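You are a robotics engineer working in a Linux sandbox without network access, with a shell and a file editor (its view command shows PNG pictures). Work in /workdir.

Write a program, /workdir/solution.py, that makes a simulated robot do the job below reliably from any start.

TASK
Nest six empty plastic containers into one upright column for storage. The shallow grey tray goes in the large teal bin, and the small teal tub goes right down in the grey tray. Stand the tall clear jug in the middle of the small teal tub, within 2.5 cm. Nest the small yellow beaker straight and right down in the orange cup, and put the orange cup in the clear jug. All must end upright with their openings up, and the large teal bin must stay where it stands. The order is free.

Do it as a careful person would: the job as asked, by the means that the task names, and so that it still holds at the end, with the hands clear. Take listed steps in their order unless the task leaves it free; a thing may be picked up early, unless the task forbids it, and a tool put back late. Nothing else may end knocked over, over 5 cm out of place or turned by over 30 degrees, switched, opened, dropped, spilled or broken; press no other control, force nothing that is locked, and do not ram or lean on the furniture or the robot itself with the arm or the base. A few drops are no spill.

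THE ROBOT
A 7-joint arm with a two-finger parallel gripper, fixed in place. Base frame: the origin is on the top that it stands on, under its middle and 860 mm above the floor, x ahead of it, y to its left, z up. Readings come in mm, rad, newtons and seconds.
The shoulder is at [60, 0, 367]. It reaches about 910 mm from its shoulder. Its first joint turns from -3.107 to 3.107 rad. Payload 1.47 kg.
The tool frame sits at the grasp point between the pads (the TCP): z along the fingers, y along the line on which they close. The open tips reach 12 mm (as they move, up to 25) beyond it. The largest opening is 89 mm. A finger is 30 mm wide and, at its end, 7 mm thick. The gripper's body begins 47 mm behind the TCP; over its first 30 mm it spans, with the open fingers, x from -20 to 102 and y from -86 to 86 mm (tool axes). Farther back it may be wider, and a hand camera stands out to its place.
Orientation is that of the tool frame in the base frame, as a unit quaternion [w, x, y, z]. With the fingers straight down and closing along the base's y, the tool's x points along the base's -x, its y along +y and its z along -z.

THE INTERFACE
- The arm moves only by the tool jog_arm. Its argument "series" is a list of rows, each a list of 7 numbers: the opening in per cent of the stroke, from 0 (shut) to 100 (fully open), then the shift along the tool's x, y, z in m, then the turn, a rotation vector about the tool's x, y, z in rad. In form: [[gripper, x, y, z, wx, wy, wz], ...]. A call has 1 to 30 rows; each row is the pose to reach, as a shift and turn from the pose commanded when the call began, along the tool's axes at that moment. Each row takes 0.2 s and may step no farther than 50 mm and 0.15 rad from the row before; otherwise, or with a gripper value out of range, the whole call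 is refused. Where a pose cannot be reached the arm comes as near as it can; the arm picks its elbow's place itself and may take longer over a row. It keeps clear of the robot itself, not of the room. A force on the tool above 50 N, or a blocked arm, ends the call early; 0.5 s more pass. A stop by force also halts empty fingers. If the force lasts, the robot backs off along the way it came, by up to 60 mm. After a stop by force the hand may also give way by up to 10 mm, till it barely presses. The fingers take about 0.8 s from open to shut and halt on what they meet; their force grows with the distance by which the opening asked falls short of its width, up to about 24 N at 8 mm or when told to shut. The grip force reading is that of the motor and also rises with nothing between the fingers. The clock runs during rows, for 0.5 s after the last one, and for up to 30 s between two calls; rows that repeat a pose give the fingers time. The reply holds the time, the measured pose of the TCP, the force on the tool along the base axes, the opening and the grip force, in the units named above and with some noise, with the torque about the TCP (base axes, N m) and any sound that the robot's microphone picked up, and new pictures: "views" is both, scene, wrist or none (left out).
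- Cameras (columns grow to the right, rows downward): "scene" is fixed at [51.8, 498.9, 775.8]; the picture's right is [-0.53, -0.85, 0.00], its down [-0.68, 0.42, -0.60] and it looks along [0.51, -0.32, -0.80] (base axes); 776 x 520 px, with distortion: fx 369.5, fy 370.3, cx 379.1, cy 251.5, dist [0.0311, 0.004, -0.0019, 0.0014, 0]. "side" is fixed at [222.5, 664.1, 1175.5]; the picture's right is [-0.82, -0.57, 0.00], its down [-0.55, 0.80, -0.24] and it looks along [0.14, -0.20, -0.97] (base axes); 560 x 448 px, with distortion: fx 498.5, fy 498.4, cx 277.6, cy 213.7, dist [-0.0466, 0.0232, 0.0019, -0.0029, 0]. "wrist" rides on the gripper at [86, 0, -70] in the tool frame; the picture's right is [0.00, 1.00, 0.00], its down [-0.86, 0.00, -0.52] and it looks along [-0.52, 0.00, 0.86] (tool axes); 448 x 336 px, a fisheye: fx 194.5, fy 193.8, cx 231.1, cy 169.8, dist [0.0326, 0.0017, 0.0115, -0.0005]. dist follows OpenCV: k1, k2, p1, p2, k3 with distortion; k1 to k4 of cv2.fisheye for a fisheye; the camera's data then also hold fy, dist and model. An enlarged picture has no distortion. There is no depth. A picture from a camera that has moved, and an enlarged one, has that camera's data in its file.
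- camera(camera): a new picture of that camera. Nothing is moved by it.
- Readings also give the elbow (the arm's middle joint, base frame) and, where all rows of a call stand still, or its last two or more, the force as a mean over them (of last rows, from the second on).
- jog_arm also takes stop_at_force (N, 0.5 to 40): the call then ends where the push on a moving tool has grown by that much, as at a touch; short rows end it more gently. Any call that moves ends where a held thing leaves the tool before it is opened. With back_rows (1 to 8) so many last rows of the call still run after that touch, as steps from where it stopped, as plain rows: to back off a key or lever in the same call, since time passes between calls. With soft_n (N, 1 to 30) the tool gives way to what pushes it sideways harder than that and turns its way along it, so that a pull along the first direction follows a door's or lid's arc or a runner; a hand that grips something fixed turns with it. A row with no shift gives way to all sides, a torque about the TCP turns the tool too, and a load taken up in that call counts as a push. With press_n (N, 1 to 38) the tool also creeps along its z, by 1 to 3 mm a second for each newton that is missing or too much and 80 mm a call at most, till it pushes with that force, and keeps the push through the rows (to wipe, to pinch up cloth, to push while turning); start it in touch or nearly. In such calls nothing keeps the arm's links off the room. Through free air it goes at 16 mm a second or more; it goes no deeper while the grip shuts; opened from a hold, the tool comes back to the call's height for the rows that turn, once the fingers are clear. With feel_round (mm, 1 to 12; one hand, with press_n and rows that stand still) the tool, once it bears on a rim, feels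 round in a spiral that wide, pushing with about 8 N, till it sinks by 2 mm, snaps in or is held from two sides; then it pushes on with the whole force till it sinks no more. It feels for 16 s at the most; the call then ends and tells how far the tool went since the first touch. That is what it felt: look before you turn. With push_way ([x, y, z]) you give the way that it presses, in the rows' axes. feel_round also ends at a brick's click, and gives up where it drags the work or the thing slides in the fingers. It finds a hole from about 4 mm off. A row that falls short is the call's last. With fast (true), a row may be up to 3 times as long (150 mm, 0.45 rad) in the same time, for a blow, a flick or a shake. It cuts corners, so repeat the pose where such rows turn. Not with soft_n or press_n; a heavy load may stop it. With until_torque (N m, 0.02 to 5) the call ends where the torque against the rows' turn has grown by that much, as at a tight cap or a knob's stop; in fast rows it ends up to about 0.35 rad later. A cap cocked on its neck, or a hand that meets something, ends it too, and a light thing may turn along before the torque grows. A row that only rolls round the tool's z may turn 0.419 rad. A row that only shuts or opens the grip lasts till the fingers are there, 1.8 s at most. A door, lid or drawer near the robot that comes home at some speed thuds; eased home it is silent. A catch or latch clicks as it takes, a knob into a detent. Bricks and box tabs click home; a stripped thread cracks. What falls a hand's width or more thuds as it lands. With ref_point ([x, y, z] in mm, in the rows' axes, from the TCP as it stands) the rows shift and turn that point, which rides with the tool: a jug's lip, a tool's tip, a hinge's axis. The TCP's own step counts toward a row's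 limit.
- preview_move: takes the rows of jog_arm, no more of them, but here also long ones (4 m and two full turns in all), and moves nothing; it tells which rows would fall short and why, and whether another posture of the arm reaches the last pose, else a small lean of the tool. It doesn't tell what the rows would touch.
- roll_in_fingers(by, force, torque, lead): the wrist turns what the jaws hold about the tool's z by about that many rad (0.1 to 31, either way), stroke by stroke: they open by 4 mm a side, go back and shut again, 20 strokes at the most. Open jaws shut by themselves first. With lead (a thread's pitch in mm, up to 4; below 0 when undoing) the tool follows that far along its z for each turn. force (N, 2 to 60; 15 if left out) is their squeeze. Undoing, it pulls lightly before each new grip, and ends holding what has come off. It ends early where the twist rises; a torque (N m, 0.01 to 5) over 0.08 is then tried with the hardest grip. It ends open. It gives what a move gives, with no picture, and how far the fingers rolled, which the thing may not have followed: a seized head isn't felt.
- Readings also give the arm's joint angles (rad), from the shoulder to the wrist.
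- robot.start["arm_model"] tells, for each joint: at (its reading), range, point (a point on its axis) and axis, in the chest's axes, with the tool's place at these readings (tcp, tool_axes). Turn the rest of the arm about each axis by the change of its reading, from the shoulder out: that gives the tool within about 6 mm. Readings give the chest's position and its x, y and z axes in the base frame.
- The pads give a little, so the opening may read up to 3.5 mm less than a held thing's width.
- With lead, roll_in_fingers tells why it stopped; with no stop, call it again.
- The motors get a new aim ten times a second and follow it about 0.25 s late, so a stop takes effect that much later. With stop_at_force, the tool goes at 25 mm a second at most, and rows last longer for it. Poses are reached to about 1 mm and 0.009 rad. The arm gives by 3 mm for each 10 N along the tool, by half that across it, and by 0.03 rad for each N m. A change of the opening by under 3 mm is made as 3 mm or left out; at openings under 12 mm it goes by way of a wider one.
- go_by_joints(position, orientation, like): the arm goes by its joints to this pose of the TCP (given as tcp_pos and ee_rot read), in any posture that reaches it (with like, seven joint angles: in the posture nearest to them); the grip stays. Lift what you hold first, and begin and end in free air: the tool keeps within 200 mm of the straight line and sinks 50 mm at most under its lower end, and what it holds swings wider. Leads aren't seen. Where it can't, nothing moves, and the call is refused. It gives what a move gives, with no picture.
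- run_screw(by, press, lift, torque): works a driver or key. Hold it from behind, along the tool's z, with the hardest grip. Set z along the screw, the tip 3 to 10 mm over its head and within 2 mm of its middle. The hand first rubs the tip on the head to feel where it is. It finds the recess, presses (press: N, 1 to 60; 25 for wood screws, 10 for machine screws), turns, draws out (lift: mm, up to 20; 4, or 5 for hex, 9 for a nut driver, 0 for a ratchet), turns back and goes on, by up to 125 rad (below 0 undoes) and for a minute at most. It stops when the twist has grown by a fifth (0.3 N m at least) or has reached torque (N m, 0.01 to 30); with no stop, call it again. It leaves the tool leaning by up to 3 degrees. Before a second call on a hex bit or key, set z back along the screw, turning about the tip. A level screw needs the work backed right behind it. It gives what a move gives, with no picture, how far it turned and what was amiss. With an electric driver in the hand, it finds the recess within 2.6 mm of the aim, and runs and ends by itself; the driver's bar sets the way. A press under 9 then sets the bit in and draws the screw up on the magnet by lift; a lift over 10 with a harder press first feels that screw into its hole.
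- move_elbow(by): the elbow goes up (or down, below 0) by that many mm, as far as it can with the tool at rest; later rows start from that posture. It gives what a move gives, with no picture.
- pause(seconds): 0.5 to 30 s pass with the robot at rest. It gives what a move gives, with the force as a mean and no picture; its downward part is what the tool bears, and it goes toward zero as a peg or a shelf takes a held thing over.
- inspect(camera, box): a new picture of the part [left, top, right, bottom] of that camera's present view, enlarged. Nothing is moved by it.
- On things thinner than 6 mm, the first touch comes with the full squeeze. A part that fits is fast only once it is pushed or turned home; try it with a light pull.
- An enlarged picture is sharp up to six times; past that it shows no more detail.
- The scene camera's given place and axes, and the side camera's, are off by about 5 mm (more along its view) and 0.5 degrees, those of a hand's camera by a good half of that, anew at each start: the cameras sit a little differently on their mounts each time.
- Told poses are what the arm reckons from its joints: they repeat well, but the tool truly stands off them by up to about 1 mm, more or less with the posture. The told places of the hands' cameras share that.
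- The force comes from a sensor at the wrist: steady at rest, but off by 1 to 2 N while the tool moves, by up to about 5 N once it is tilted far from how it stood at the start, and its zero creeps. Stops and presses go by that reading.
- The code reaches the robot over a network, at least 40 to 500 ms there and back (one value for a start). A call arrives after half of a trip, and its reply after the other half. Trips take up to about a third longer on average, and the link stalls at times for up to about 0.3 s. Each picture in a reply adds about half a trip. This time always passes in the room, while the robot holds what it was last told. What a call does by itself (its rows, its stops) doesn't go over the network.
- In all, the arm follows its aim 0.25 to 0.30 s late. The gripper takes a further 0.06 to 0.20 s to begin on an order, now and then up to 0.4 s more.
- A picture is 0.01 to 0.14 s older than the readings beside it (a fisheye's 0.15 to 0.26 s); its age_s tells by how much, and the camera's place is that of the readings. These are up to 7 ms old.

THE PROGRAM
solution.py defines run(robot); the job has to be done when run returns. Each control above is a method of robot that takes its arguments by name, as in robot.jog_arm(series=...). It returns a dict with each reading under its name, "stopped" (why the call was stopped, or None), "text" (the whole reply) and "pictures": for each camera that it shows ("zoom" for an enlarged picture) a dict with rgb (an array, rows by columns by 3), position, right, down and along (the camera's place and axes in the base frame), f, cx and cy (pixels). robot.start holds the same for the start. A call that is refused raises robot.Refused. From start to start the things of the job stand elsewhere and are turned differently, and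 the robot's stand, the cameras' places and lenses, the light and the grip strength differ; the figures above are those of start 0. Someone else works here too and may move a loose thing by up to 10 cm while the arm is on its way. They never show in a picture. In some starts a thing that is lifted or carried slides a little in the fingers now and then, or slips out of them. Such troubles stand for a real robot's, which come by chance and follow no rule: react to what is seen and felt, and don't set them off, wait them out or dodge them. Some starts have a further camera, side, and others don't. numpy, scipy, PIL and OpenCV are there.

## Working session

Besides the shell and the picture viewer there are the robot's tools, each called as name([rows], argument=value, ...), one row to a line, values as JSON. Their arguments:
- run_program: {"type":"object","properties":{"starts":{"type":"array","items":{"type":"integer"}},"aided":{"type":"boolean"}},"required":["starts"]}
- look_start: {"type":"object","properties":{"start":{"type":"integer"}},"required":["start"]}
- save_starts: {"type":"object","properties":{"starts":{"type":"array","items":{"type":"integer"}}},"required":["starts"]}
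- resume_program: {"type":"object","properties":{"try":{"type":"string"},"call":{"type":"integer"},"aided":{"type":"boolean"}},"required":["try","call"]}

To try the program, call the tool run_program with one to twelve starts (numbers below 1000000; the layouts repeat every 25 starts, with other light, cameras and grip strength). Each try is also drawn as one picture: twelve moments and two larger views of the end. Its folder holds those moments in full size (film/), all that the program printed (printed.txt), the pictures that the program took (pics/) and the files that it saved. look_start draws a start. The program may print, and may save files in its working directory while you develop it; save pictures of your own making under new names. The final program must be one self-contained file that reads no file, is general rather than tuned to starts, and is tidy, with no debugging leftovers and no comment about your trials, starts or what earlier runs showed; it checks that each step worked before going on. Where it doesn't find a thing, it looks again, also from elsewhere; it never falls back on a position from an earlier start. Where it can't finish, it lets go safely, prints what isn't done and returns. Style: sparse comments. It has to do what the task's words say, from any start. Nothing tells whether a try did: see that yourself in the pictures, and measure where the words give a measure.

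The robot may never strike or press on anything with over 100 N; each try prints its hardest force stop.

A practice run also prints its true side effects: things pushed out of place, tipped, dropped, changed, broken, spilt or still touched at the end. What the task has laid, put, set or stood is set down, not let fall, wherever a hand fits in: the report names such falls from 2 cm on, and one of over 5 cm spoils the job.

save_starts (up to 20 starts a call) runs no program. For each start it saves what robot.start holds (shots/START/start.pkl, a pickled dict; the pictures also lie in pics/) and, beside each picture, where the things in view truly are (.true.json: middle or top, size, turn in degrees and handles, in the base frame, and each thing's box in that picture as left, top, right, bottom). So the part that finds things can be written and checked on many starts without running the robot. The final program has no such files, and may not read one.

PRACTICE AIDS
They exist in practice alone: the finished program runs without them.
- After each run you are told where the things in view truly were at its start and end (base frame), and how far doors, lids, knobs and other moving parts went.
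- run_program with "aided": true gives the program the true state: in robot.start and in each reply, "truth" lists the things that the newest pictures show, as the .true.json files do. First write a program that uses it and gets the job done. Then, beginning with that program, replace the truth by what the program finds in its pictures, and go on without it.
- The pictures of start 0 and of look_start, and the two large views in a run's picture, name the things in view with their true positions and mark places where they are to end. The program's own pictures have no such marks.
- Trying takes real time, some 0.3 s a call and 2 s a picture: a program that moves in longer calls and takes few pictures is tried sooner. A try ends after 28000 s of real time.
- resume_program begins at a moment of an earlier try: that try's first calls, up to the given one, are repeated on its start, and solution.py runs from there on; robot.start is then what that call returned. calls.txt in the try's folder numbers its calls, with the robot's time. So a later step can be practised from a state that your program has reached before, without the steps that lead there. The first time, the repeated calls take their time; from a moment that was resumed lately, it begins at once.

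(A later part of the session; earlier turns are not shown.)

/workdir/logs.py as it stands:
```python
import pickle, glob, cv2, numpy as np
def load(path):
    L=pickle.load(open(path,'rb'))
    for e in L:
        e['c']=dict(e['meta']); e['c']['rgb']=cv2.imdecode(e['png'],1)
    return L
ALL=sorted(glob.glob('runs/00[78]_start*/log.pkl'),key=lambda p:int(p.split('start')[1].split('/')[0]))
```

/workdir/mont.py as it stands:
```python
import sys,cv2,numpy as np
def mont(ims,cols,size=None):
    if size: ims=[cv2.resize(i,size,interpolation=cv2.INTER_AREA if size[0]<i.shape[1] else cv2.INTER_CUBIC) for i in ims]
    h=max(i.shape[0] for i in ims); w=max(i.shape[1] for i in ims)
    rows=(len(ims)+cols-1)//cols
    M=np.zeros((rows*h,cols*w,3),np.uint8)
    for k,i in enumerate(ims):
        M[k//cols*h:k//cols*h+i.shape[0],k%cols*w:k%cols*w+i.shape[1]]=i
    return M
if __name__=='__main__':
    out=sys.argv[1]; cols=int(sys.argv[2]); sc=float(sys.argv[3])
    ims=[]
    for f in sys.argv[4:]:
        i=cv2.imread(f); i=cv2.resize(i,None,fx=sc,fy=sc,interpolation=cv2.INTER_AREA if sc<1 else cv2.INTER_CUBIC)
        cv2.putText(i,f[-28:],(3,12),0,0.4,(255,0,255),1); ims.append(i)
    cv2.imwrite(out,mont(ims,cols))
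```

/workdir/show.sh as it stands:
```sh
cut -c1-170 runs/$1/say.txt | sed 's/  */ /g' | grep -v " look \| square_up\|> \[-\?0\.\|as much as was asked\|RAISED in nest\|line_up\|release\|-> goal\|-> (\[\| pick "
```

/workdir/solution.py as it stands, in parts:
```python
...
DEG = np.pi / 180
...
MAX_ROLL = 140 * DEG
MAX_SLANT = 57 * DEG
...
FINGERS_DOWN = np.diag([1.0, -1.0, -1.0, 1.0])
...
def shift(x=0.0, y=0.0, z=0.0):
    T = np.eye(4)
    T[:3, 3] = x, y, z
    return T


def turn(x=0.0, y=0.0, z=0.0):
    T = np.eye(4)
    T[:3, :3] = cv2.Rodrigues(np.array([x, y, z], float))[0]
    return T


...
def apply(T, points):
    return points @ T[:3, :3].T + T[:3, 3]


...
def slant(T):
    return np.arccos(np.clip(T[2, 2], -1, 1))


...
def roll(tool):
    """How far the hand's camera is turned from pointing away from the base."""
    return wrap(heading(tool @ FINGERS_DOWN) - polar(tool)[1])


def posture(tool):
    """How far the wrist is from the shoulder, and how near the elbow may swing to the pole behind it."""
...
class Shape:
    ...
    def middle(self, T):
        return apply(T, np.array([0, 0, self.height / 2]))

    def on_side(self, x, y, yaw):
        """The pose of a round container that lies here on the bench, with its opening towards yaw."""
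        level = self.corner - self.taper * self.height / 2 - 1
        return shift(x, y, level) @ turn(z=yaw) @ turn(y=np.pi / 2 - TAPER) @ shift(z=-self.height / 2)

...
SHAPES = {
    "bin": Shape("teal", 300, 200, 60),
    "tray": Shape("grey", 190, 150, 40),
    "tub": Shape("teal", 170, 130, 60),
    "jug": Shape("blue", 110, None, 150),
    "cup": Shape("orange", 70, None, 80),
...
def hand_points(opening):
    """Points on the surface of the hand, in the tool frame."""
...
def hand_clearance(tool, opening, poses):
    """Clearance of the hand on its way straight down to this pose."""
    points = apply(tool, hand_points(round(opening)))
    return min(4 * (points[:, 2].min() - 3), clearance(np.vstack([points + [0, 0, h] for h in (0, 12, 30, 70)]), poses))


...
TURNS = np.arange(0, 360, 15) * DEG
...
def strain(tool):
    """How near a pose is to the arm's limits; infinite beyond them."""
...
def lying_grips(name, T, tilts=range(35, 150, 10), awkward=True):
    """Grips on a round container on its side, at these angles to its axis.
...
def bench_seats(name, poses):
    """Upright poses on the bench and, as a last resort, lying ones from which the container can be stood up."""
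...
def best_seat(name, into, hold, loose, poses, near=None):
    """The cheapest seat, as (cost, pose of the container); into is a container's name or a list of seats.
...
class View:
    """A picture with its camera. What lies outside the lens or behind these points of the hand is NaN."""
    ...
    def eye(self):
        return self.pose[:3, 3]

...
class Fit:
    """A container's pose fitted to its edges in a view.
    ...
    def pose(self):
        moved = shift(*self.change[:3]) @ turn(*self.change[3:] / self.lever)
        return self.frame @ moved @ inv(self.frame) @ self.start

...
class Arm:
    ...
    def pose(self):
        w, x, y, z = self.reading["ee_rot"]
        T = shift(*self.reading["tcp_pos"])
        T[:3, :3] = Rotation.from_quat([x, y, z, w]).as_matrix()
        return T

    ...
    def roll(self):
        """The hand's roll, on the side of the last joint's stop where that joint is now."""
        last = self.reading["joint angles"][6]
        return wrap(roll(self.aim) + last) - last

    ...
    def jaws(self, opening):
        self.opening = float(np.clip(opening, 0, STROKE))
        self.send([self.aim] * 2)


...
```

```bash
cd /workdir && cat src/c_vision.py
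```

```text
# ---------------------------------------------------------------- seeing

# Per colour: weights on red, green and blue whose least sum is its tint, and the share of the brightness that counts.
TINTS = {
    "teal": ([[-1.0, 0.5, 0.5]], 0.20),
    "grey": ([[-0.65, 0.0, 1.0], [0.8, 0.0, -0.36]], 0.15),
    "blue": ([[-0.15, -0.85, 1.0]], -0.03),
    "orange": ([[1.0, -1.0, -0.3]], 0.15),
    "yellow": ([[-0.5, 1.5, -1.25]], 0.22),
}
# Corners of a lip's cross-section, outward from the wall and up from the rim.
BEAD = np.array([[-3.2, -1.7], [-2.7, -0.5], [-1.6, 0.0], [-0.5, -0.5], [0.0, -1.7]])
BEVEL = np.array([[-2.1, -1.3], [-1.3, 0.1], [3.1, -3.6]])
LIPS = {"cup": BEVEL, "beaker": BEVEL, "jug": np.array([[0.0, -3.6], [-0.2, -0.3], [3.3, -3.5]])}


def tint(rgb, colour):
    return (rgb @ np.float32(TINTS[colour][0]).T).min(-1)


def likeness(rgb, colour):
    share = tint(rgb, colour) / (rgb.max(-1) + 20)
    return np.clip(0.5 + (share - TINTS[colour][1]) / 0.12, 0, 1)


class View:
    """A picture with its camera. What lies outside the lens or behind these points of the hand is NaN."""

    def __init__(self, picture, mount=np.eye(4), hand=np.zeros((0, 3))):
        self.lens = picture
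        told = np.eye(4)
        told[:3] = np.column_stack([picture[key] for key in ("right", "down", "along", "position")])
        self.pose = told @ mount
        self.rgb = cv2.GaussianBlur(np.float32(picture["rgb"][..., :3]), (0, 0), 0.6)
        shown = np.ones(self.rgb.shape[:2], np.uint8)
        if picture.get("model") == "fisheye":
            lit = cv2.findNonZero(np.uint8(cv2.blur(self.rgb.max(-1), (5, 5)) > 12))
            shown = cv2.erode(cv2.fillConvexPoly(shown * 0, cv2.convexHull(lit), 1), np.ones((11, 11), np.uint8))
        hand = hand[(hand - self.eye) @ self.pose[:3, 2] > 30]
        for (u, v), distance in zip(self.project(hand), np.linalg.norm(hand - self.eye, axis=1)):
            cv2.circle(shown, (int(u), int(v)), int(6 * picture["f"] / distance), 0, -1)
        self.rgb[shown == 0] = np.nan

    @property
    def eye(self):
        return self.pose[:3, 3]

    def project(self, points):
        x, y, z = np.moveaxis(apply(inv(self.pose), points), -1, 0)
        k = self.lens.get("dist")
        if self.lens.get("model") == "fisheye":
            r = np.hypot(x, y) + 1e-9
            angle = np.minimum(np.arctan2(r, z), 1.7)
            stretch = angle * np.polyval([*k[::-1], 1], angle ** 2) / r
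            a, b = x * stretch, y * stretch
        else:
            a, b = x / np.maximum(z, 1e-3), y / np.maximum(z, 1e-3)
            if k is not None:
                r = np.minimum(a * a + b * b, 2.5)
                stretch = np.polyval([k[4], k[1], k[0], 1], r) + 2 * (k[2] * b + k[3] * a)
                a, b = a * stretch + k[3] * r, b * stretch + k[2] * r
        f = self.lens["f"]
        return np.stack([f * a + self.lens["cx"], self.lens.get("fy", f) * b + self.lens["cy"]], -1)

    def sample(self, points):
        """Colours at a grid of points; NaN outside the picture."""
        pixels = np.float32(np.clip(self.project(points), -10, 9999))
        return cv2.remap(self.rgb, pixels, None, cv2.INTER_LINEAR, borderValue=(np.nan,) * 3)


def upright_edges(name, T, view):
    """The rim, foot and floor of a container that is seen from above."""
    shape, up = SHAPES[name], np.array([0, 0, 1.0])
    eye = apply(inv(T), view.eye)
    foot, out = shape.ring(0, 0, max(2.5, shape.span / 25))
    section = LIPS.get(name, BEAD)
    lip = foot[:, None] + out[:, None] * section[:, :1] + up * (shape.height + section[:, 1:])

    def across(points):
        return unit(np.cross(points - eye, np.cross(up, out)))

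    def beyond(a, b):
        return ((a - eye) * across(b)).sum(1)

    extent = (lip * across(lip.mean(1))[:, None]).sum(2)
    outer, inner = (lip[np.arange(len(lip)), pick(extent, 1)] for pick in (np.argmax, np.argmin))
    bottom = foot - out * (shape.taper * shape.height + 0.6) + up * 0.5
    floor = foot - out * 4.4 + up * 5.5
    backed = beyond(bottom, outer) > 1
    clear, everywhere = name == "jug", np.ones(len(foot), bool)
    through = floor + (eye - floor) * (shape.height - FLOOR) / (eye[2] - FLOOR)
    edges = [(outer, 1, ~backed | clear, everywhere), (inner, -1, everywhere & clear, everywhere),
             (bottom, 1, everywhere, (beyond(bottom, outer) > 3) & (not clear)),
             (floor, 1, ~everywhere, (shape.outside(through) < -WALL - 4) & (not shape.round))]
    points = apply(T, np.vstack([p[shown] for p, _, _, shown in edges]))
    ways = np.vstack([sign * across(p)[shown] for p, sign, _, shown in edges]) @ T[:3, :3].T
    return points, ways, np.concatenate([kind[shown] for _, _, kind, shown in edges])


def lying_edges(name, T, view):
    """The silhouette of a round container on its side."""
    shape = SHAPES[name]
    rings = [shape.ring(0.5, -shape.taper * shape.height - 0.6), shape.ring(shape.height, -1.3),
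             shape.ring(shape.height - 3.6, 1.0)]
    corners = apply(T, np.vstack([ring for ring, _ in rings]))
    corners = corners[cv2.convexHull(np.float32(view.project(corners)), returnPoints=False)[:, 0]]
    sides = [np.linspace(a, b, int(np.linalg.norm(b - a) / 2.5) + 2) for a, b in zip(corners, np.roll(corners, -1, 0))]
    points, along = np.vstack([side[:-1] for side in sides]), np.vstack([np.diff(side, axis=0) for side in sides])
    return points, unit(np.cross(along, points - view.eye)), np.ones(len(points), bool)


def outline(name, T, view, others):
    """The container's edges in view: points, the way across each from its bright side, and which are tint edges."""
    points, ways, tinted = (lying_edges if lying(T) else upright_edges)(name, T, view)
    keep = np.isfinite(view.sample(points[None])[0, :, 0]) & ~hidden(points, view.eye, others)
    keep &= points[:, 2] > -20
    return points[keep], ways[keep], tinted[keep]


def contrast(view, colour, points, ways, tinted, offsets):
    """How clearly an edge of this colour shows at each offset across each expected edge."""
    along = np.cross(unit(points - view.eye), ways)
    lines = points[:, None] + ways[:, None] * offsets[:, None]
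    rgb = sum(view.sample(lines + s * along[:, None]) for s in (-1, 0, 1)) / 3
    pixel = np.median(np.linalg.norm(points - view.eye, axis=1)) / view.lens["f"]
    step = offsets[1] - offsets[0]
    width = max(0.7, 0.8 * pixel, step) / step
    taps = np.arange(-int(2.5 * width), int(2.5 * width) + 1)
    side = np.maximum(-taps, 0) * np.exp(-0.5 * (taps / width) ** 2)
    before, after = (correlate1d(rgb, w / side.sum(), axis=1, mode="nearest") for w in (side, side[::-1]))
    fall = np.where(tinted[:, None], tint(before, colour) - tint(after, colour), (before - after).mean(-1))
    level = (before + after).max(-1) / 2 + 40
    inward = int(width + 0.5)
    alike = maximum_filter1d(np.nan_to_num(likeness(before, colour)), 2 * inward + 1, origin=inward)
    return np.nan_to_num(np.maximum(fall, 0) / level), alike


class Fit:
    """A container's pose fitted to its edges in a view.

    It may shift along and turn about the axes of frame; slack says how readily, in mm at its edge.
    """

    def __init__(self, name, T, view, others, frame, slack, span):
        self.name, self.start, self.view, self.others, self.frame = name, T, view, others, frame
        self.lever = SHAPES[name].span
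        self.slack, self.change = np.array(slack, float), np.zeros(6)
        self.support = self.count = 0
        while span >= 2:
            self.search(np.flatnonzero(self.slack >= 50), span)
            self.search(np.flatnonzero((self.slack >= 10) & (self.slack < 50)), 2 * span)
            span /= 2.5
        for window in (2.0, 1.2, 1.2):
            self.refine(window)

    @property
    def pose(self):
        moved = shift(*self.change[:3]) @ turn(*self.change[3:] / self.lever)
        return self.frame @ moved @ inv(self.frame) @ self.start

    def merit(self):
        return self.support ** 2 * self.count

    def scan(self, offsets):
        """For each edge point: a pixel's size there, how it moves with the pose, and what shows across it."""
        points, ways, tinted = outline(self.name, self.pose, self.view, self.others)
        if len(points) < 10:
            return None
        pixel = np.linalg.norm(points - self.view.eye, axis=1) / self.view.lens["f"]
        local, way = apply(inv(self.frame), points) - self.change[:3], ways @ self.frame[:3, :3]
        slopes = np.hstack([way, np.cross(local, way) / self.lever])
        return pixel, slopes, *contrast(self.view, SHAPES[self.name].colour, points, ways, tinted, offsets)

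    def search(self, axes, span):
        step = max(0.4, span / 16) if self.slack[axes].max(initial=0) >= 50 else max(0.4, span / 40)
        if not len(axes) or not (scan := self.scan(step * np.arange(-40, 41))):
            return
        _, slopes, fall, alike = scan
        merit = maximum_filter1d(alike * fall / (fall + 0.12), 3)
        grid = np.array(list(product(np.linspace(-span, span, 15), repeat=len(axes))))
        places = np.clip(np.rint(grid @ slopes[:, axes].T / step).astype(int) + 40, 0, 80)
        scores = merit[np.arange(len(merit)), places].mean(1) - 0.02 * np.linalg.norm(grid, axis=1) / span
        self.change[axes] += grid[scores.argmax()]

    def refine(self, window):
        offsets = 0.25 * np.arange(-32, 33)
        self.support = self.count = 0
        if not (scan := self.scan(offsets)):
            return
        pixel, slopes, fall, alike = scan
        width = window * np.maximum(1, pixel)
        crest = (fall >= maximum_filter1d(fall, 5)) * fall * alike
        best = (crest * np.exp(-0.5 * (offsets / width[:, None]) ** 2)).argmax(1)
        strength, miss = crest[np.arange(len(best)), best], offsets[best]
        weights = (strength / (strength + 0.1)) ** 2 / (1 + (2 * miss / width) ** 2) / (0.5 + pixel) ** 2
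        self.change += np.linalg.solve(slopes.T @ (weights[:, None] * slopes) + np.diag(self.slack ** -2),
                                       slopes.T @ (weights * miss) - self.change / self.slack ** 2)
        # Support is the share of edges found, among those that fix the least certain direction.
        found = (strength > 0.03) & (np.abs(miss) < 1.3 * width)
        level = slopes[:, np.flatnonzero(self.slack >= 50)[:2]]
        self.support = eigvalsh(level[found].T @ level[found] + 3 * np.eye(2), level.T @ level + 5 * np.eye(2))[0]
        self.count = len(miss)


def rim_edges(name, view, plane):
    """For each of TURNS, a map of the edges of the container's colour that face that way in this plane."""
    colour, small, large = SHAPES[name].colour, np.ones((3, 3), np.uint8), np.ones((7, 7), np.uint8)
    rgb = view.sample(plane)
    gate = cv2.erode(np.float32(np.isfinite(rgb[..., 0])), large)
    rgb = cv2.GaussianBlur(np.nan_to_num(rgb), (0, 0), 0.7)
    shade = tint(rgb, colour)
    if name == "jug":
        shade = 2 * cv2.morphologyEx(shade, cv2.MORPH_TOPHAT, large)
    else:
        gate *= cv2.dilate(cv2.erode(likeness(rgb, colour), small), large)
    gx, gy = (-cv2.Sobel(shade, cv2.CV_32F, k, 1 - k) / 4 / (rgb.max(-1) + 40) for k in (1, 0))
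    size = np.hypot(gx, gy) + 1e-6
    merit = gate * size / (size + 0.1)
    facing = (np.maximum((gx * c + gy * s) / size, 0) for c, s in np.float32([np.cos(TURNS), np.sin(TURNS)]).T)
    return np.array([cv2.dilate(merit * (f * f) * (f * f), small) for f in facing])


def candidates(name, views, centre=(500, 0), reach=(500, 900), count=3, cell=3.0):
    """The likeliest upright poses of a container in this part of the bench, best first."""
    shape = SHAPES[name]
    xs, ys = (np.arange(c - r, c + r, cell) for c, r in zip(centre, reach))
    plane = np.dstack([*np.meshgrid(xs, ys), np.full((len(ys), len(xs)), shape.height)])
    maps = sum(rim_edges(name, view, plane) for view in views)
    pad = int(shape.span / cell) + 3
    maps = np.pad([cv2.GaussianBlur(m, (0, 0), 1) for m in maps], ((0, 0), (pad, pad), (pad, pad)))
    points, normals = shape.ring(0, 3 if shape.round else 0, shape.span / 7)
    yaws = [0] if shape.round else np.arange(0, 180, 4) * DEG
    scores = np.zeros((len(yaws), len(ys), len(xs)), np.float32)
    for score, yaw in zip(scores, yaws):
        ways = np.rint((np.arctan2(normals[:, 1], normals[:, 0]) + yaw) / TURNS[1]).astype(int) % len(TURNS)
        for way, (i, j, _) in zip(ways, np.rint(apply(turn(z=yaw), points) / cell).astype(int) + pad):
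            score += maps[way, j:j + len(ys), i:i + len(xs)] / len(points)
    best, found = scores.max(0), []
    for _ in range(count):
        j, i = np.unravel_index(best.argmax(), best.shape)
        found.append(shift(xs[i], ys[j]) @ turn(z=yaws[scores[:, j, i].argmax()]))
        cv2.circle(best, (int(i), int(j)), int(25 / cell), -1, -1)
    return found
```

```bash
cd /workdir && cat dev.py | head -40; cat t_stand2.py; cat runs/031_start1010/pics/216_zoom.json | head -c 900; echo; ls runs | tail -45 | tr '\n' ' '; sh show.sh 026_start85 2>/dev/null | head -40
```

```text
from logs import *
import json, glob, time, sys
from mont import mont
for f in ('a_geom','b_plan','c_vision'):
    try: exec(compile(open(f'src/{f}.py').read(),f,'exec'))
    except FileNotFoundError: pass
TRUE={'bin':'room caddy','tray':'lotion tray','tub':'capsule tub','jug':'litre jug','cup':'measuring cup','beaker':'small beaker'}
def tp(truth,n):
    for t in truth or []:
        if t['name']==TRUE[n] and 'size' in t: return shift(*t['centre'])@turn(z=t['yaw']*DEG)@shift(z=-t['size'][2]/2)
def tt(truth,n):
    for t in truth or []:
        if t['name']==TRUE[n] and 'size' in t: return t
def mkview(e,mount=np.eye(4)):
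    return View(e['c'],mount,apply(e['tool'],hand_points(round(e['width']))) if e['cam']=='wrist' else np.zeros((0,3)))
def draw(view,name,T,others={},im=None,sc=1):
    if im is None: im=cv2.resize(np.ascontiguousarray(view.lens['rgb'][...,::-1]),None,fx=sc,fy=sc,interpolation=cv2.INTER_CUBIC)
    p,w,t=outline(name,T,view,others)
    if len(p):
      for q,kk in zip((view.project(p)+.5)*sc-.5,t): cv2.circle(im,(int(round(q[0])),int(round(q[1]))),1,(0,0,255) if kk else (255,0,255),-1)
    return im
def rest(name): return [99,99,.01,.01,.01,.01 if SHAPES[name].round else 99]

def startview(st,k):
    w,x,y,z=st['ee_rot']; T=shift(*st['tcp_pos']); T[:3,:3]=Rotation.from_quat([x,y,z,w]).as_matrix()
    return View(st['pictures'][k],np.eye(4),apply(T,hand_points(89)))
def wrist_distance(T): return posture(T)[0]
import pickle, json, glob, time, sys, numpy as np
from solution import *
TRUE={'bin':'room caddy','tray':'lotion tray','tub':'capsule tub','jug':'litre jug','cup':'measuring cup','beaker':'small beaker'}
rng=np.random.default_rng(int(sys.argv[1])); R={}; name='beaker'; S=SHAPES[name]
def chain(poses):
    poses=dict(poses); costs=[]
    for k in range(3):
        into=bench_seats(name,poses)
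        try: g=best_grip(name,into,poses,[])
        except NoWay: return 'none%d'%k,costs
        others=around(name,poses)
        costs.append(round(min(hand_clearance(g.tool,g.jaws.wide,others),99)))
        pts=np.vstack([hand_points(60),apply(inv(g.hold),S.surface)]); start=shift(z=25)@way_out(g.tool,pts,others)
        if 1:
            try: safe_route(start,roll(start),shift(z=25)@g.seat@g.hold,pts,others)
            except NoWay:
                goal=shift(z=25)@g.seat@g.hold
                def gap(T):
                    q=apply(T,pts); return min(clearance(q,others),q[:,2].min()-5)
                print('   moved',np.round(start[:3,3]-g.tool[:3,3]),'wd %.0f'%posture(start)[0],'lying' if lying(g.seat) else 'up',round(gap(start)),round(gap(goal)),[[round(gap(T)) for T in leg][sl] for leg,sl in zip(route(start,roll(start),goal,330),(slice(0,9),slice(0,0),slice(-9,None)))])
                return 'route%d'%k,costs
        if not lying(g.seat): return 'ok%d'%k,costs
        poses[name]=g.seat
    return 'loop',costs
for s in range(25):
    T={}
    for f in glob.glob(f'shots/{s}/pics/*.true.json'):
        for t in json.load(open(f))['things']: T[t['name']]=t
    P0={n:shift(*T[m]['centre'][:2])@turn(z=T[m]['yaw']*DEG) for n,m in TRUE.items()}
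    others=around(name,P0)
    for rep in range(3):
        while True:
            a=rng.uniform(-np.pi,np.pi); way=np.array([np.cos(a),np.sin(a)]); yaw=a+np.pi/2*rng.choice([-1,1])+rng.normal()*0.6; last=None
            for d in np.arange(0,rng.uniform(30,220),3):
                P=S.on_side(*(P0[name][:2,3]+d*way),yaw); pts=apply(P,S.surface)
                if clearance(pts,others)<0.5: break
                last=P
            if last is not None: break
        poses=dict(P0,beaker=last); pts=apply(last,S.surface)
        gaps={n:SHAPES[n].distance(apply(inv(Q),pts)).min() for n,Q in others.items()}; gaps['plate']=clearance(pts,{})
        near=min(gaps,key=gaps.get); res,c=chain(poses); key=(near if gaps[near]<10 else 'free',res); R[key]=R.get(key,0)+1
        if res[:2]!='ok' or min(c)<4: print(s,res,c,{n:round(g) for n,g in gaps.items() if g<50},'r%.0f'%polar(last)[0],flush=True)
for k in sorted(R): print(k,R[k])
{"position": [269.0, -133.7, 231.3], "right": [-0.5304, -0.8478, -0.0027], "down": [-0.4122, 0.2551, 0.8747], "along": [-0.7408, 0.465, -0.4847], "f": 589.4, "cx": 228.1, "cy": 573.5, "age_s": 0.237}
025_start236 025_start237 025_start238 025_start239 025_start240 025_start241 026_start85 027_start250 027_start251 027_start252 027_start253 027_start254 027_start255 027_start256 027_start258 027_start259 027_start260 027_start261 027_start262 028_start260 029_start202 030_start100 030_start101 030_start102 030_start103 030_start104 030_start254 030_start94 030_start95 030_start96 030_start97 030_start98 030_start99 031_start1000 031_start1001 031_start1002 031_start1003 031_start1004 031_start1005 031_start1006 031_start1007 031_start1008 031_start1009 031_start1010 031_start1011  117 find
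 145 calibrate
 158 -> (array([ 0.8, 1.5, -4.7]), array([0., 0., 0.]))
 158 nest beaker cup
 164 stand_up beaker
 164 RAISED in stand_up NoWay('there is no way to grip the beaker')
 164 recover
 164 review
 191 nest beaker cup
 197 stand_up beaker
 197 hover beaker
 201 fit #23 hover beaker s0.59 n148 [-1.1 -3.4 1.6 -0. 0. 1. ] [150.7 -67.7 19.6] y1 t87.0 TRUE [155.0, -68.0, 27.0] y95 t88
 201 -> grip cost 18.6 roll 42 slant 18/105 wd 146 hold [-8. 0. 14.]
 212 -> (55.7, [0.8, 0.1, -0.7])
 228 nest beaker cup
 232 stand_up beaker
 232 hover beaker
 240 fit #28 hover beaker s0.88 n112 [ 2.6 1. 2.3 -0. 0. -0.4] [289.7 -96.4 27.3] y-165 t87.0 TRUE [289.0, -98.0, 27.0] y97 t88
 240 -> grip cost 14.0 roll 37 slant 42/45 wd 154 hold [-6. 0. 52.]
 249 stop: stopped in row 6: the held thing left the tool; the commanded pose is now the measured one [281.2, -100.4, 63.2] [0.5, -0.2, -0.9] 48.5 
 251 RAISED in stand_up Trouble('the load slipped out of the fingers')
 251 recover
 256 review
 284 nest beaker cup
 288 stand_up beaker
 288 hover beaker
 294 fit #38 hover beaker s0.78 n151 [ 1.2 0.4 -0.7 0. -0. 0.4] [268.9 -99.1 28. ] y-167 t87.0 TRUE [267.0, -100.0, 27.0] y89 t88
 294 -> grip cost 17.8 roll 25 slant 33/55 wd 141 hold [-7. 0. 51.]
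 295 RAISED in stand_up Short('the arm fell short')
 295 recover
 300 review
 329 nest beaker cup
 333 stand_up beaker
 333 hover beaker
 339 fit #47 hover beaker s0.78 n146 [ 0.3 0.3 -0.7 0. -0. 0.6] [268.5 -99.3 28.2] y-167 t87.0 TRUE [267.0, -100.0, 27.0] y89 t88
 339 -> grip cost 17.8 roll 26 slant 33/55 wd 141 hold [-7. 0. 51.]
 340 RAISED in stand_up Short('the arm fell short')
 340 recover
 345 review
 373 nest beaker cup
```

View /workdir/runs/031_start1010/pics/216_zoom.png

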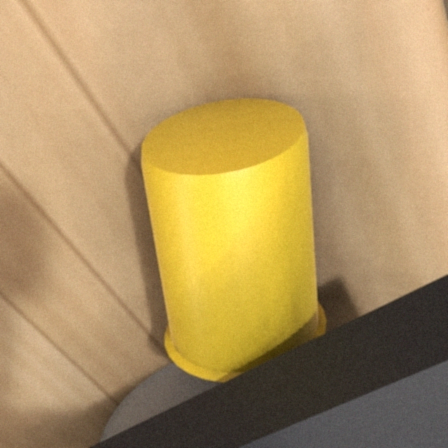

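```bash
cd /workdir && cat > t_1010.py <<'E'
import json, numpy as np, cv2, collections
from solution import *
d='runs/031_start1010/pics/216_zoom'
c=json.load(open(d+'.json')); c['rgb']=cv2.imread(d+'.png')[...,::-1]
v=View(c); S=SHAPES['beaker']
fits=[Fit('beaker',T,v,{},shift(*S.middle(T)),(99,99,2,.05,.05,99),25) for T in [S.on_side(158,-67,y) for y in TURNS[::3]]]
for f in fits: print(np.round(S.middle(f.pose)), round(np.arctan2(f.pose[1,2],f.pose[0,2])/DEG), round(f.support,2), f.count)
T=max(fits,key=Fit.merit).pose
P={'bin':shift(811,191)@turn(z=8*DEG),'tray':shift(797,189,4)@turn(z=8*DEG),'tub':shift(797,190,8)@turn(z=8*DEG),'jug':shift(575,-56),'cup':shift(395,-126)}
for T in (T,S.on_side(158,-67,152*DEG)):
    poses=dict(P,beaker=T); into=bench_seats('beaker',poses); n=collections.Counter()
    for g in lying_grips('beaker',T):
        if strain(g.tool)==np.inf:
            dd,room=posture(g.tool); n['strain', dd<135, room<105, abs(roll(g.tool))>MAX_ROLL, slant(g.tool@FINGERS_DOWN)>MAX_SLANT]+=1; continue
        hc=hand_clearance(g.tool,g.jaws.wide,P); own=hand_clearance(g.tool,g.jaws.wide,{'beaker':T})
        s=best_seat('beaker',into,g.hold,g.jaws.loose,poses)[0] if min(hc,own)>0.3 else None
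        print('slant %.0f/%.0f roll %.0f wd %.0f hold %s hc %.1f own %.1f low %.1f'%(slant(g.tool@FINGERS_DOWN)/DEG,slant(g.hold@FINGERS_DOWN)/DEG,roll(g.tool)/DEG,posture(g.tool)[0],np.round(g.hold[:3,3]),hc,own,apply(g.tool,hand_points(round(g.jaws.wide)))[:,2].min()),s)
    print(n)
E
python3 t_1010.py 2>&1 | cut -c1-130 | head -90
```

```text
[158. -65.  28.] -36 0.5 152
[158. -57.  27.] 64 0.31 146
[175. -64.  27.] 68 0.3 146
[160. -67.  27.] 154 0.75 152
[160. -67.  27.] 154 0.73 152
[166. -84.  28.] -116 0.32 142
[143. -74.  27.] -84 0.22 152
[157. -66.  27.] -36 0.51 152
slant 52/35 roll 5 wd 135 hold [-5.  0. 53.] hc -57.4 own -57.4 low 4.5 None
slant 18/105 roll 9 wd 137 hold [-8.  0. 44.] hc -26.2 own -26.2 low 14.6 None
slant 20/105 roll 7 wd 138 hold [-8.  0. 44.] hc -26.0 own -26.0 low 8.7 None
slant 20/105 roll 10 wd 143 hold [-8.  0. 44.] hc -26.0 own -26.0 low 8.7 None
slant 18/105 roll 7 wd 163 hold [-8.  0. 14.] hc 1.3 own 1.3 low 12.7 30.352843362290837
slant 20/105 roll 5 wd 164 hold [-8.  0. 14.] hc 1.5 own 1.5 low 7.0 30.352843362290837
slant 20/105 roll 8 wd 169 hold [-8.  0. 14.] hc 1.6 own 1.6 low 7.0 30.352843362290837
slant 28/115 roll 8 wd 180 hold [-7.  0. 43.] hc -26.5 own -26.5 low 12.8 None
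slant 29/115 roll 6 wd 180 hold [-7.  0. 43.] hc -26.1 own -26.1 low 6.9 None
slant 29/115 roll 11 wd 185 hold [-7.  0. 43.] hc -26.5 own -26.5 low 6.9 None
slant 28/115 roll 7 wd 207 hold [-8.  0. 12.] hc 1.0 own 1.0 low 10.9 30.35742638957654
slant 29/115 roll 5 wd 208 hold [-8.  0. 12.] hc 1.3 own 1.3 low 5.2 30.35742638957654
slant 29/115 roll 9 wd 212 hold [-8.  0. 12.] hc 1.0 own 1.0 low 5.2 30.35742638957654
slant 38/125 roll 8 wd 225 hold [-7.  0. 41.] hc -26.4 own -26.4 low 11.4 None
slant 39/125 roll 6 wd 226 hold [-7.  0. 41.] hc -25.8 own -25.8 low 5.5 None
slant 39/125 roll 11 wd 229 hold [-7.  0. 41.] hc -26.6 own -26.6 low 5.5 None
slant 38/125 roll 7 wd 254 hold [-7.  0. 11.] hc 1.1 own 1.1 low 9.6 30.37122837217919
slant 39/125 roll 4 wd 254 hold [-7.  0. 11.] hc 1.6 own 1.6 low 3.9 30.37122837217919
slant 39/125 roll 9 wd 257 hold [-7.  0. 11.] hc 0.9 own 0.9 low 3.9 30.37122837217919
slant 48/135 roll 8 wd 272 hold [-6.  0. 40.] hc -25.8 own -25.8 low -1.2 None
slant 49/135 roll 5 wd 272 hold [-6.  0. 40.] hc -25.0 own -25.0 low -3.2 None
slant 49/135 roll 12 wd 275 hold [-6.  0. 40.] hc -26.1 own -26.1 low -3.2 None
slant 48/135 roll 7 wd 300 hold [-6.  0. 10.] hc -21.5 own -21.5 low -2.4 None
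slant 49/135 roll 3 wd 300 hold [-6.  0. 10.] hc -29.6 own -29.6 low -4.4 None
slant 49/135 roll 10 wd 303 hold [-6.  0. 10.] hc -29.6 own -29.6 low -4.4 None
slant 45/90 roll -76 wd 212 hold [-24.   0.  35.] hc -46.5 own -46.5 low 14.8 None
slant 30/90 roll -77 wd 151 hold [-24.   0.  35.] hc -42.4 own -42.4 low 27.2 None
slant 45/90 roll -89 wd 188 hold [-24.   0.  35.] hc -27.3 own -27.3 low 22.2 None
slant 45/90 roll 104 wd 212 hold [-24.   0.  35.] hc -46.5 own -46.5 low 22.2 None
slant 30/90 roll 103 wd 151 hold [-24.   0.  35.] hc -42.4 own -42.4 low 27.2 None
slant 45/90 roll 91 wd 188 hold [-24.   0.  35.] hc -27.3 own -27.3 low 14.8 None
Counter({('strain', np.True_, np.False_, np.False_, np.False_): 49, ('strain', np.True_, np.False_, np.True_, np.False_): 41, ('st
slant 18/105 roll 7 wd 135 hold [-8.  0. 44.] hc -29.0 own -29.0 low 14.8 None
slant 20/105 roll 5 wd 137 hold [-8.  0. 44.] hc -28.8 own -28.8 low 8.9 None
slant 20/105 roll 8 wd 141 hold [-8.  0. 44.] hc -28.8 own -28.8 low 8.9 None
slant 18/105 roll 5 wd 162 hold [-8.  0. 14.] hc -1.9 own -1.9 low 12.9 None
slant 20/105 roll 4 wd 163 hold [-8.  0. 14.] hc -1.8 own -1.8 low 7.2 None
slant 20/105 roll 7 wd 167 hold [-8.  0. 14.] hc -1.7 own -1.7 low 7.2 None
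slant 28/115 roll 7 wd 178 hold [-7.  0. 43.] hc -29.3 own -29.3 low 13.0 None
slant 29/115 roll 5 wd 179 hold [-7.  0. 43.] hc -29.0 own -29.0 low 7.1 None
slant 29/115 roll 9 wd 183 hold [-7.  0. 43.] hc -29.3 own -29.3 low 7.1 None
slant 28/115 roll 5 wd 206 hold [-8.  0. 12.] hc -2.3 own -2.3 low 11.1 None
slant 29/115 roll 3 wd 207 hold [-8.  0. 12.] hc -2.0 own -2.0 low 5.5 None
slant 29/115 roll 7 wd 210 hold [-8.  0. 12.] hc -2.3 own -2.3 low 5.5 None
slant 38/125 roll 7 wd 224 hold [-7.  0. 41.] hc -29.2 own -29.2 low 11.6 None
slant 39/125 roll 4 wd 225 hold [-7.  0. 41.] hc -28.6 own -28.6 low 5.8 None
slant 39/125 roll 10 wd 228 hold [-7.  0. 41.] hc -29.4 own -29.4 low 5.8 None
slant 38/125 roll 5 wd 252 hold [-7.  0. 11.] hc -2.2 own -2.2 low 9.8 None
slant 39/125 roll 3 wd 253 hold [-7.  0. 11.] hc -1.7 own -1.7 low 4.1 None
slant 39/125 roll 8 wd 256 hold [-7.  0. 11.] hc -2.4 own -2.4 low 4.1 None
slant 48/135 roll 7 wd 270 hold [-6.  0. 40.] hc -28.6 own -28.6 low -0.9 None
slant 49/135 roll 3 wd 271 hold [-6.  0. 40.] hc -27.9 own -27.9 low -2.9 None
slant 49/135 roll 10 wd 273 hold [-6.  0. 40.] hc -29.0 own -29.0 low -2.9 None
slant 48/135 roll 5 wd 299 hold [-6.  0. 10.] hc -20.6 own -20.6 low -2.1 None
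slant 49/135 roll 2 wd 299 hold [-6.  0. 10.] hc -28.6 own -28.6 low -4.2 None
slant 49/135 roll 9 wd 301 hold [-6.  0. 10.] hc -28.6 own -28.6 low -4.2 None
slant 45/90 roll -77 wd 209 hold [-24.   0.  35.] hc -47.5 own -47.5 low 15.1 None
slant 30/90 roll -79 wd 148 hold [-24.   0.  35.] hc -43.3 own -43.3 low 27.5 None
slant 45/90 roll -91 wd 190 hold [-24.   0.  35.] hc -28.5 own -28.5 low 22.4 None
slant 45/90 roll 103 wd 209 hold [-24.   0.  35.] hc -47.5 own -47.5 low 22.4 None
slant 30/90 roll 101 wd 148 hold [-24.   0.  35.] hc -43.3 own -43.3 low 27.5 None
slant 45/90 roll 89 wd 190 hold [-24.   0.  35.] hc -28.5 own -28.5 low 15.1 None
Counter({('strain', np.True_, np.False_, np.False_, np.False_): 50, ('strain', np.True_, np.False_, np.True_, np.False_): 42, ('st
```

```bash
cd /workdir && cat > t_ped.py <<'E'
import json, numpy as np, cv2
from solution import *
d='runs/031_start1010/pics/216_zoom'
c=json.load(open(d+'.json')); c['rgb']=cv2.imread(d+'.png')[...,::-1]
v=View(c)
def bp(u,w,z):
    r=v.pose[:3,:3]@[(u-c['cx'])/c['f'],(w-c['cy'])/c['f'],1]; return v.eye+r*(z-v.eye[2])/r[2]
for z in (0,8,16):
  print(z,[ (np.round(p[:2]),round(np.hypot(*p[:2]))) for p in [bp(u,w,z) for u,w in [(102,432),(110,413),(125,395),(145,378),(170,364)]]])
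for z in (70,78,85):
  print(z,[np.round(bp(u,w,z)[:2]) for u,w in [(75,447),(250,364),(447,275)]])
for z in (95,100,105):
  print(z,[np.round(bp(u,w,z)[:2]) for u,w in [(255,447),(447,362)]])
E
python3 t_ped.py; python3 - <<'E'
import cv2,numpy as np
a=[cv2.imread(f'/workdir/runs/031_start1010/pics/000_{k}.png') for k in('scene','side')]
import glob
f=sorted(glob.glob('/workdir/runs/031_start1010/film/*'));print(f)
im=cv2.imread(f[4]); print(im.shape)
h,w=im.shape[:2]
cv2.imwrite('/workdir/v/a.png',cv2.resize(im[int(h*.3):int(h*.7),int(w*.2):int(w*.6)],None,fx=3,fy=3,interpolation=cv2.INTER_CUBIC))
E
```

```text
0 [(array([93., 61.]), 111), (array([102.,  47.]), 112), (array([107.,  32.]), 112), (array([111.,  16.]), 112), (array([111.,  -1.]), 111)]
8 [(array([99., 55.]), 113), (array([108.,  41.]), 115), (array([113.,  26.]), 116), (array([116.,  10.]), 117), (array([117.,  -5.]), 117)]
16 [(array([105.,  48.]), 115), (array([113.,  35.]), 119), (array([119.,  20.]), 120), (array([122.,   5.]), 122), (array([122., -10.]), 123)]
70 [array([145.,  18.]), array([145., -64.]), array([ 142., -130.])]
78 [array([152.,  10.]), array([151., -68.]), array([ 149., -130.])]
85 [array([157.,   4.]), array([156., -71.]), array([ 154., -130.])]
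95 [array([132., -58.]), array([ 134., -124.])]
100 [array([137., -61.]), array([ 139., -124.])]
105 [array([142., -64.]), array([ 144., -124.])]
['/workdir/runs/031_start1010/film/00_0s.png', '/workdir/runs/031_start1010/film/01_18s.png', '/workdir/runs/031_start1010/film/02_47s.png', '/workdir/runs/031_start1010/film/03_66s.png', '/workdir/runs/031_start1010/film/04_82s.png', '/workdir/runs/031_start1010/film/05_107s.png', '/workdir/runs/031_start1010/film/06_133s.png', '/workdir/runs/031_start1010/film/07_170s.png', '/workdir/runs/031_start1010/film/08_202s.png', '/workdir/runs/031_start1010/film/09_239s.png', '/workdir/runs/031_start1010/film/10_299s.png', '/workdir/runs/031_start1010/film/11_338s.png']
(400, 640, 3)
```

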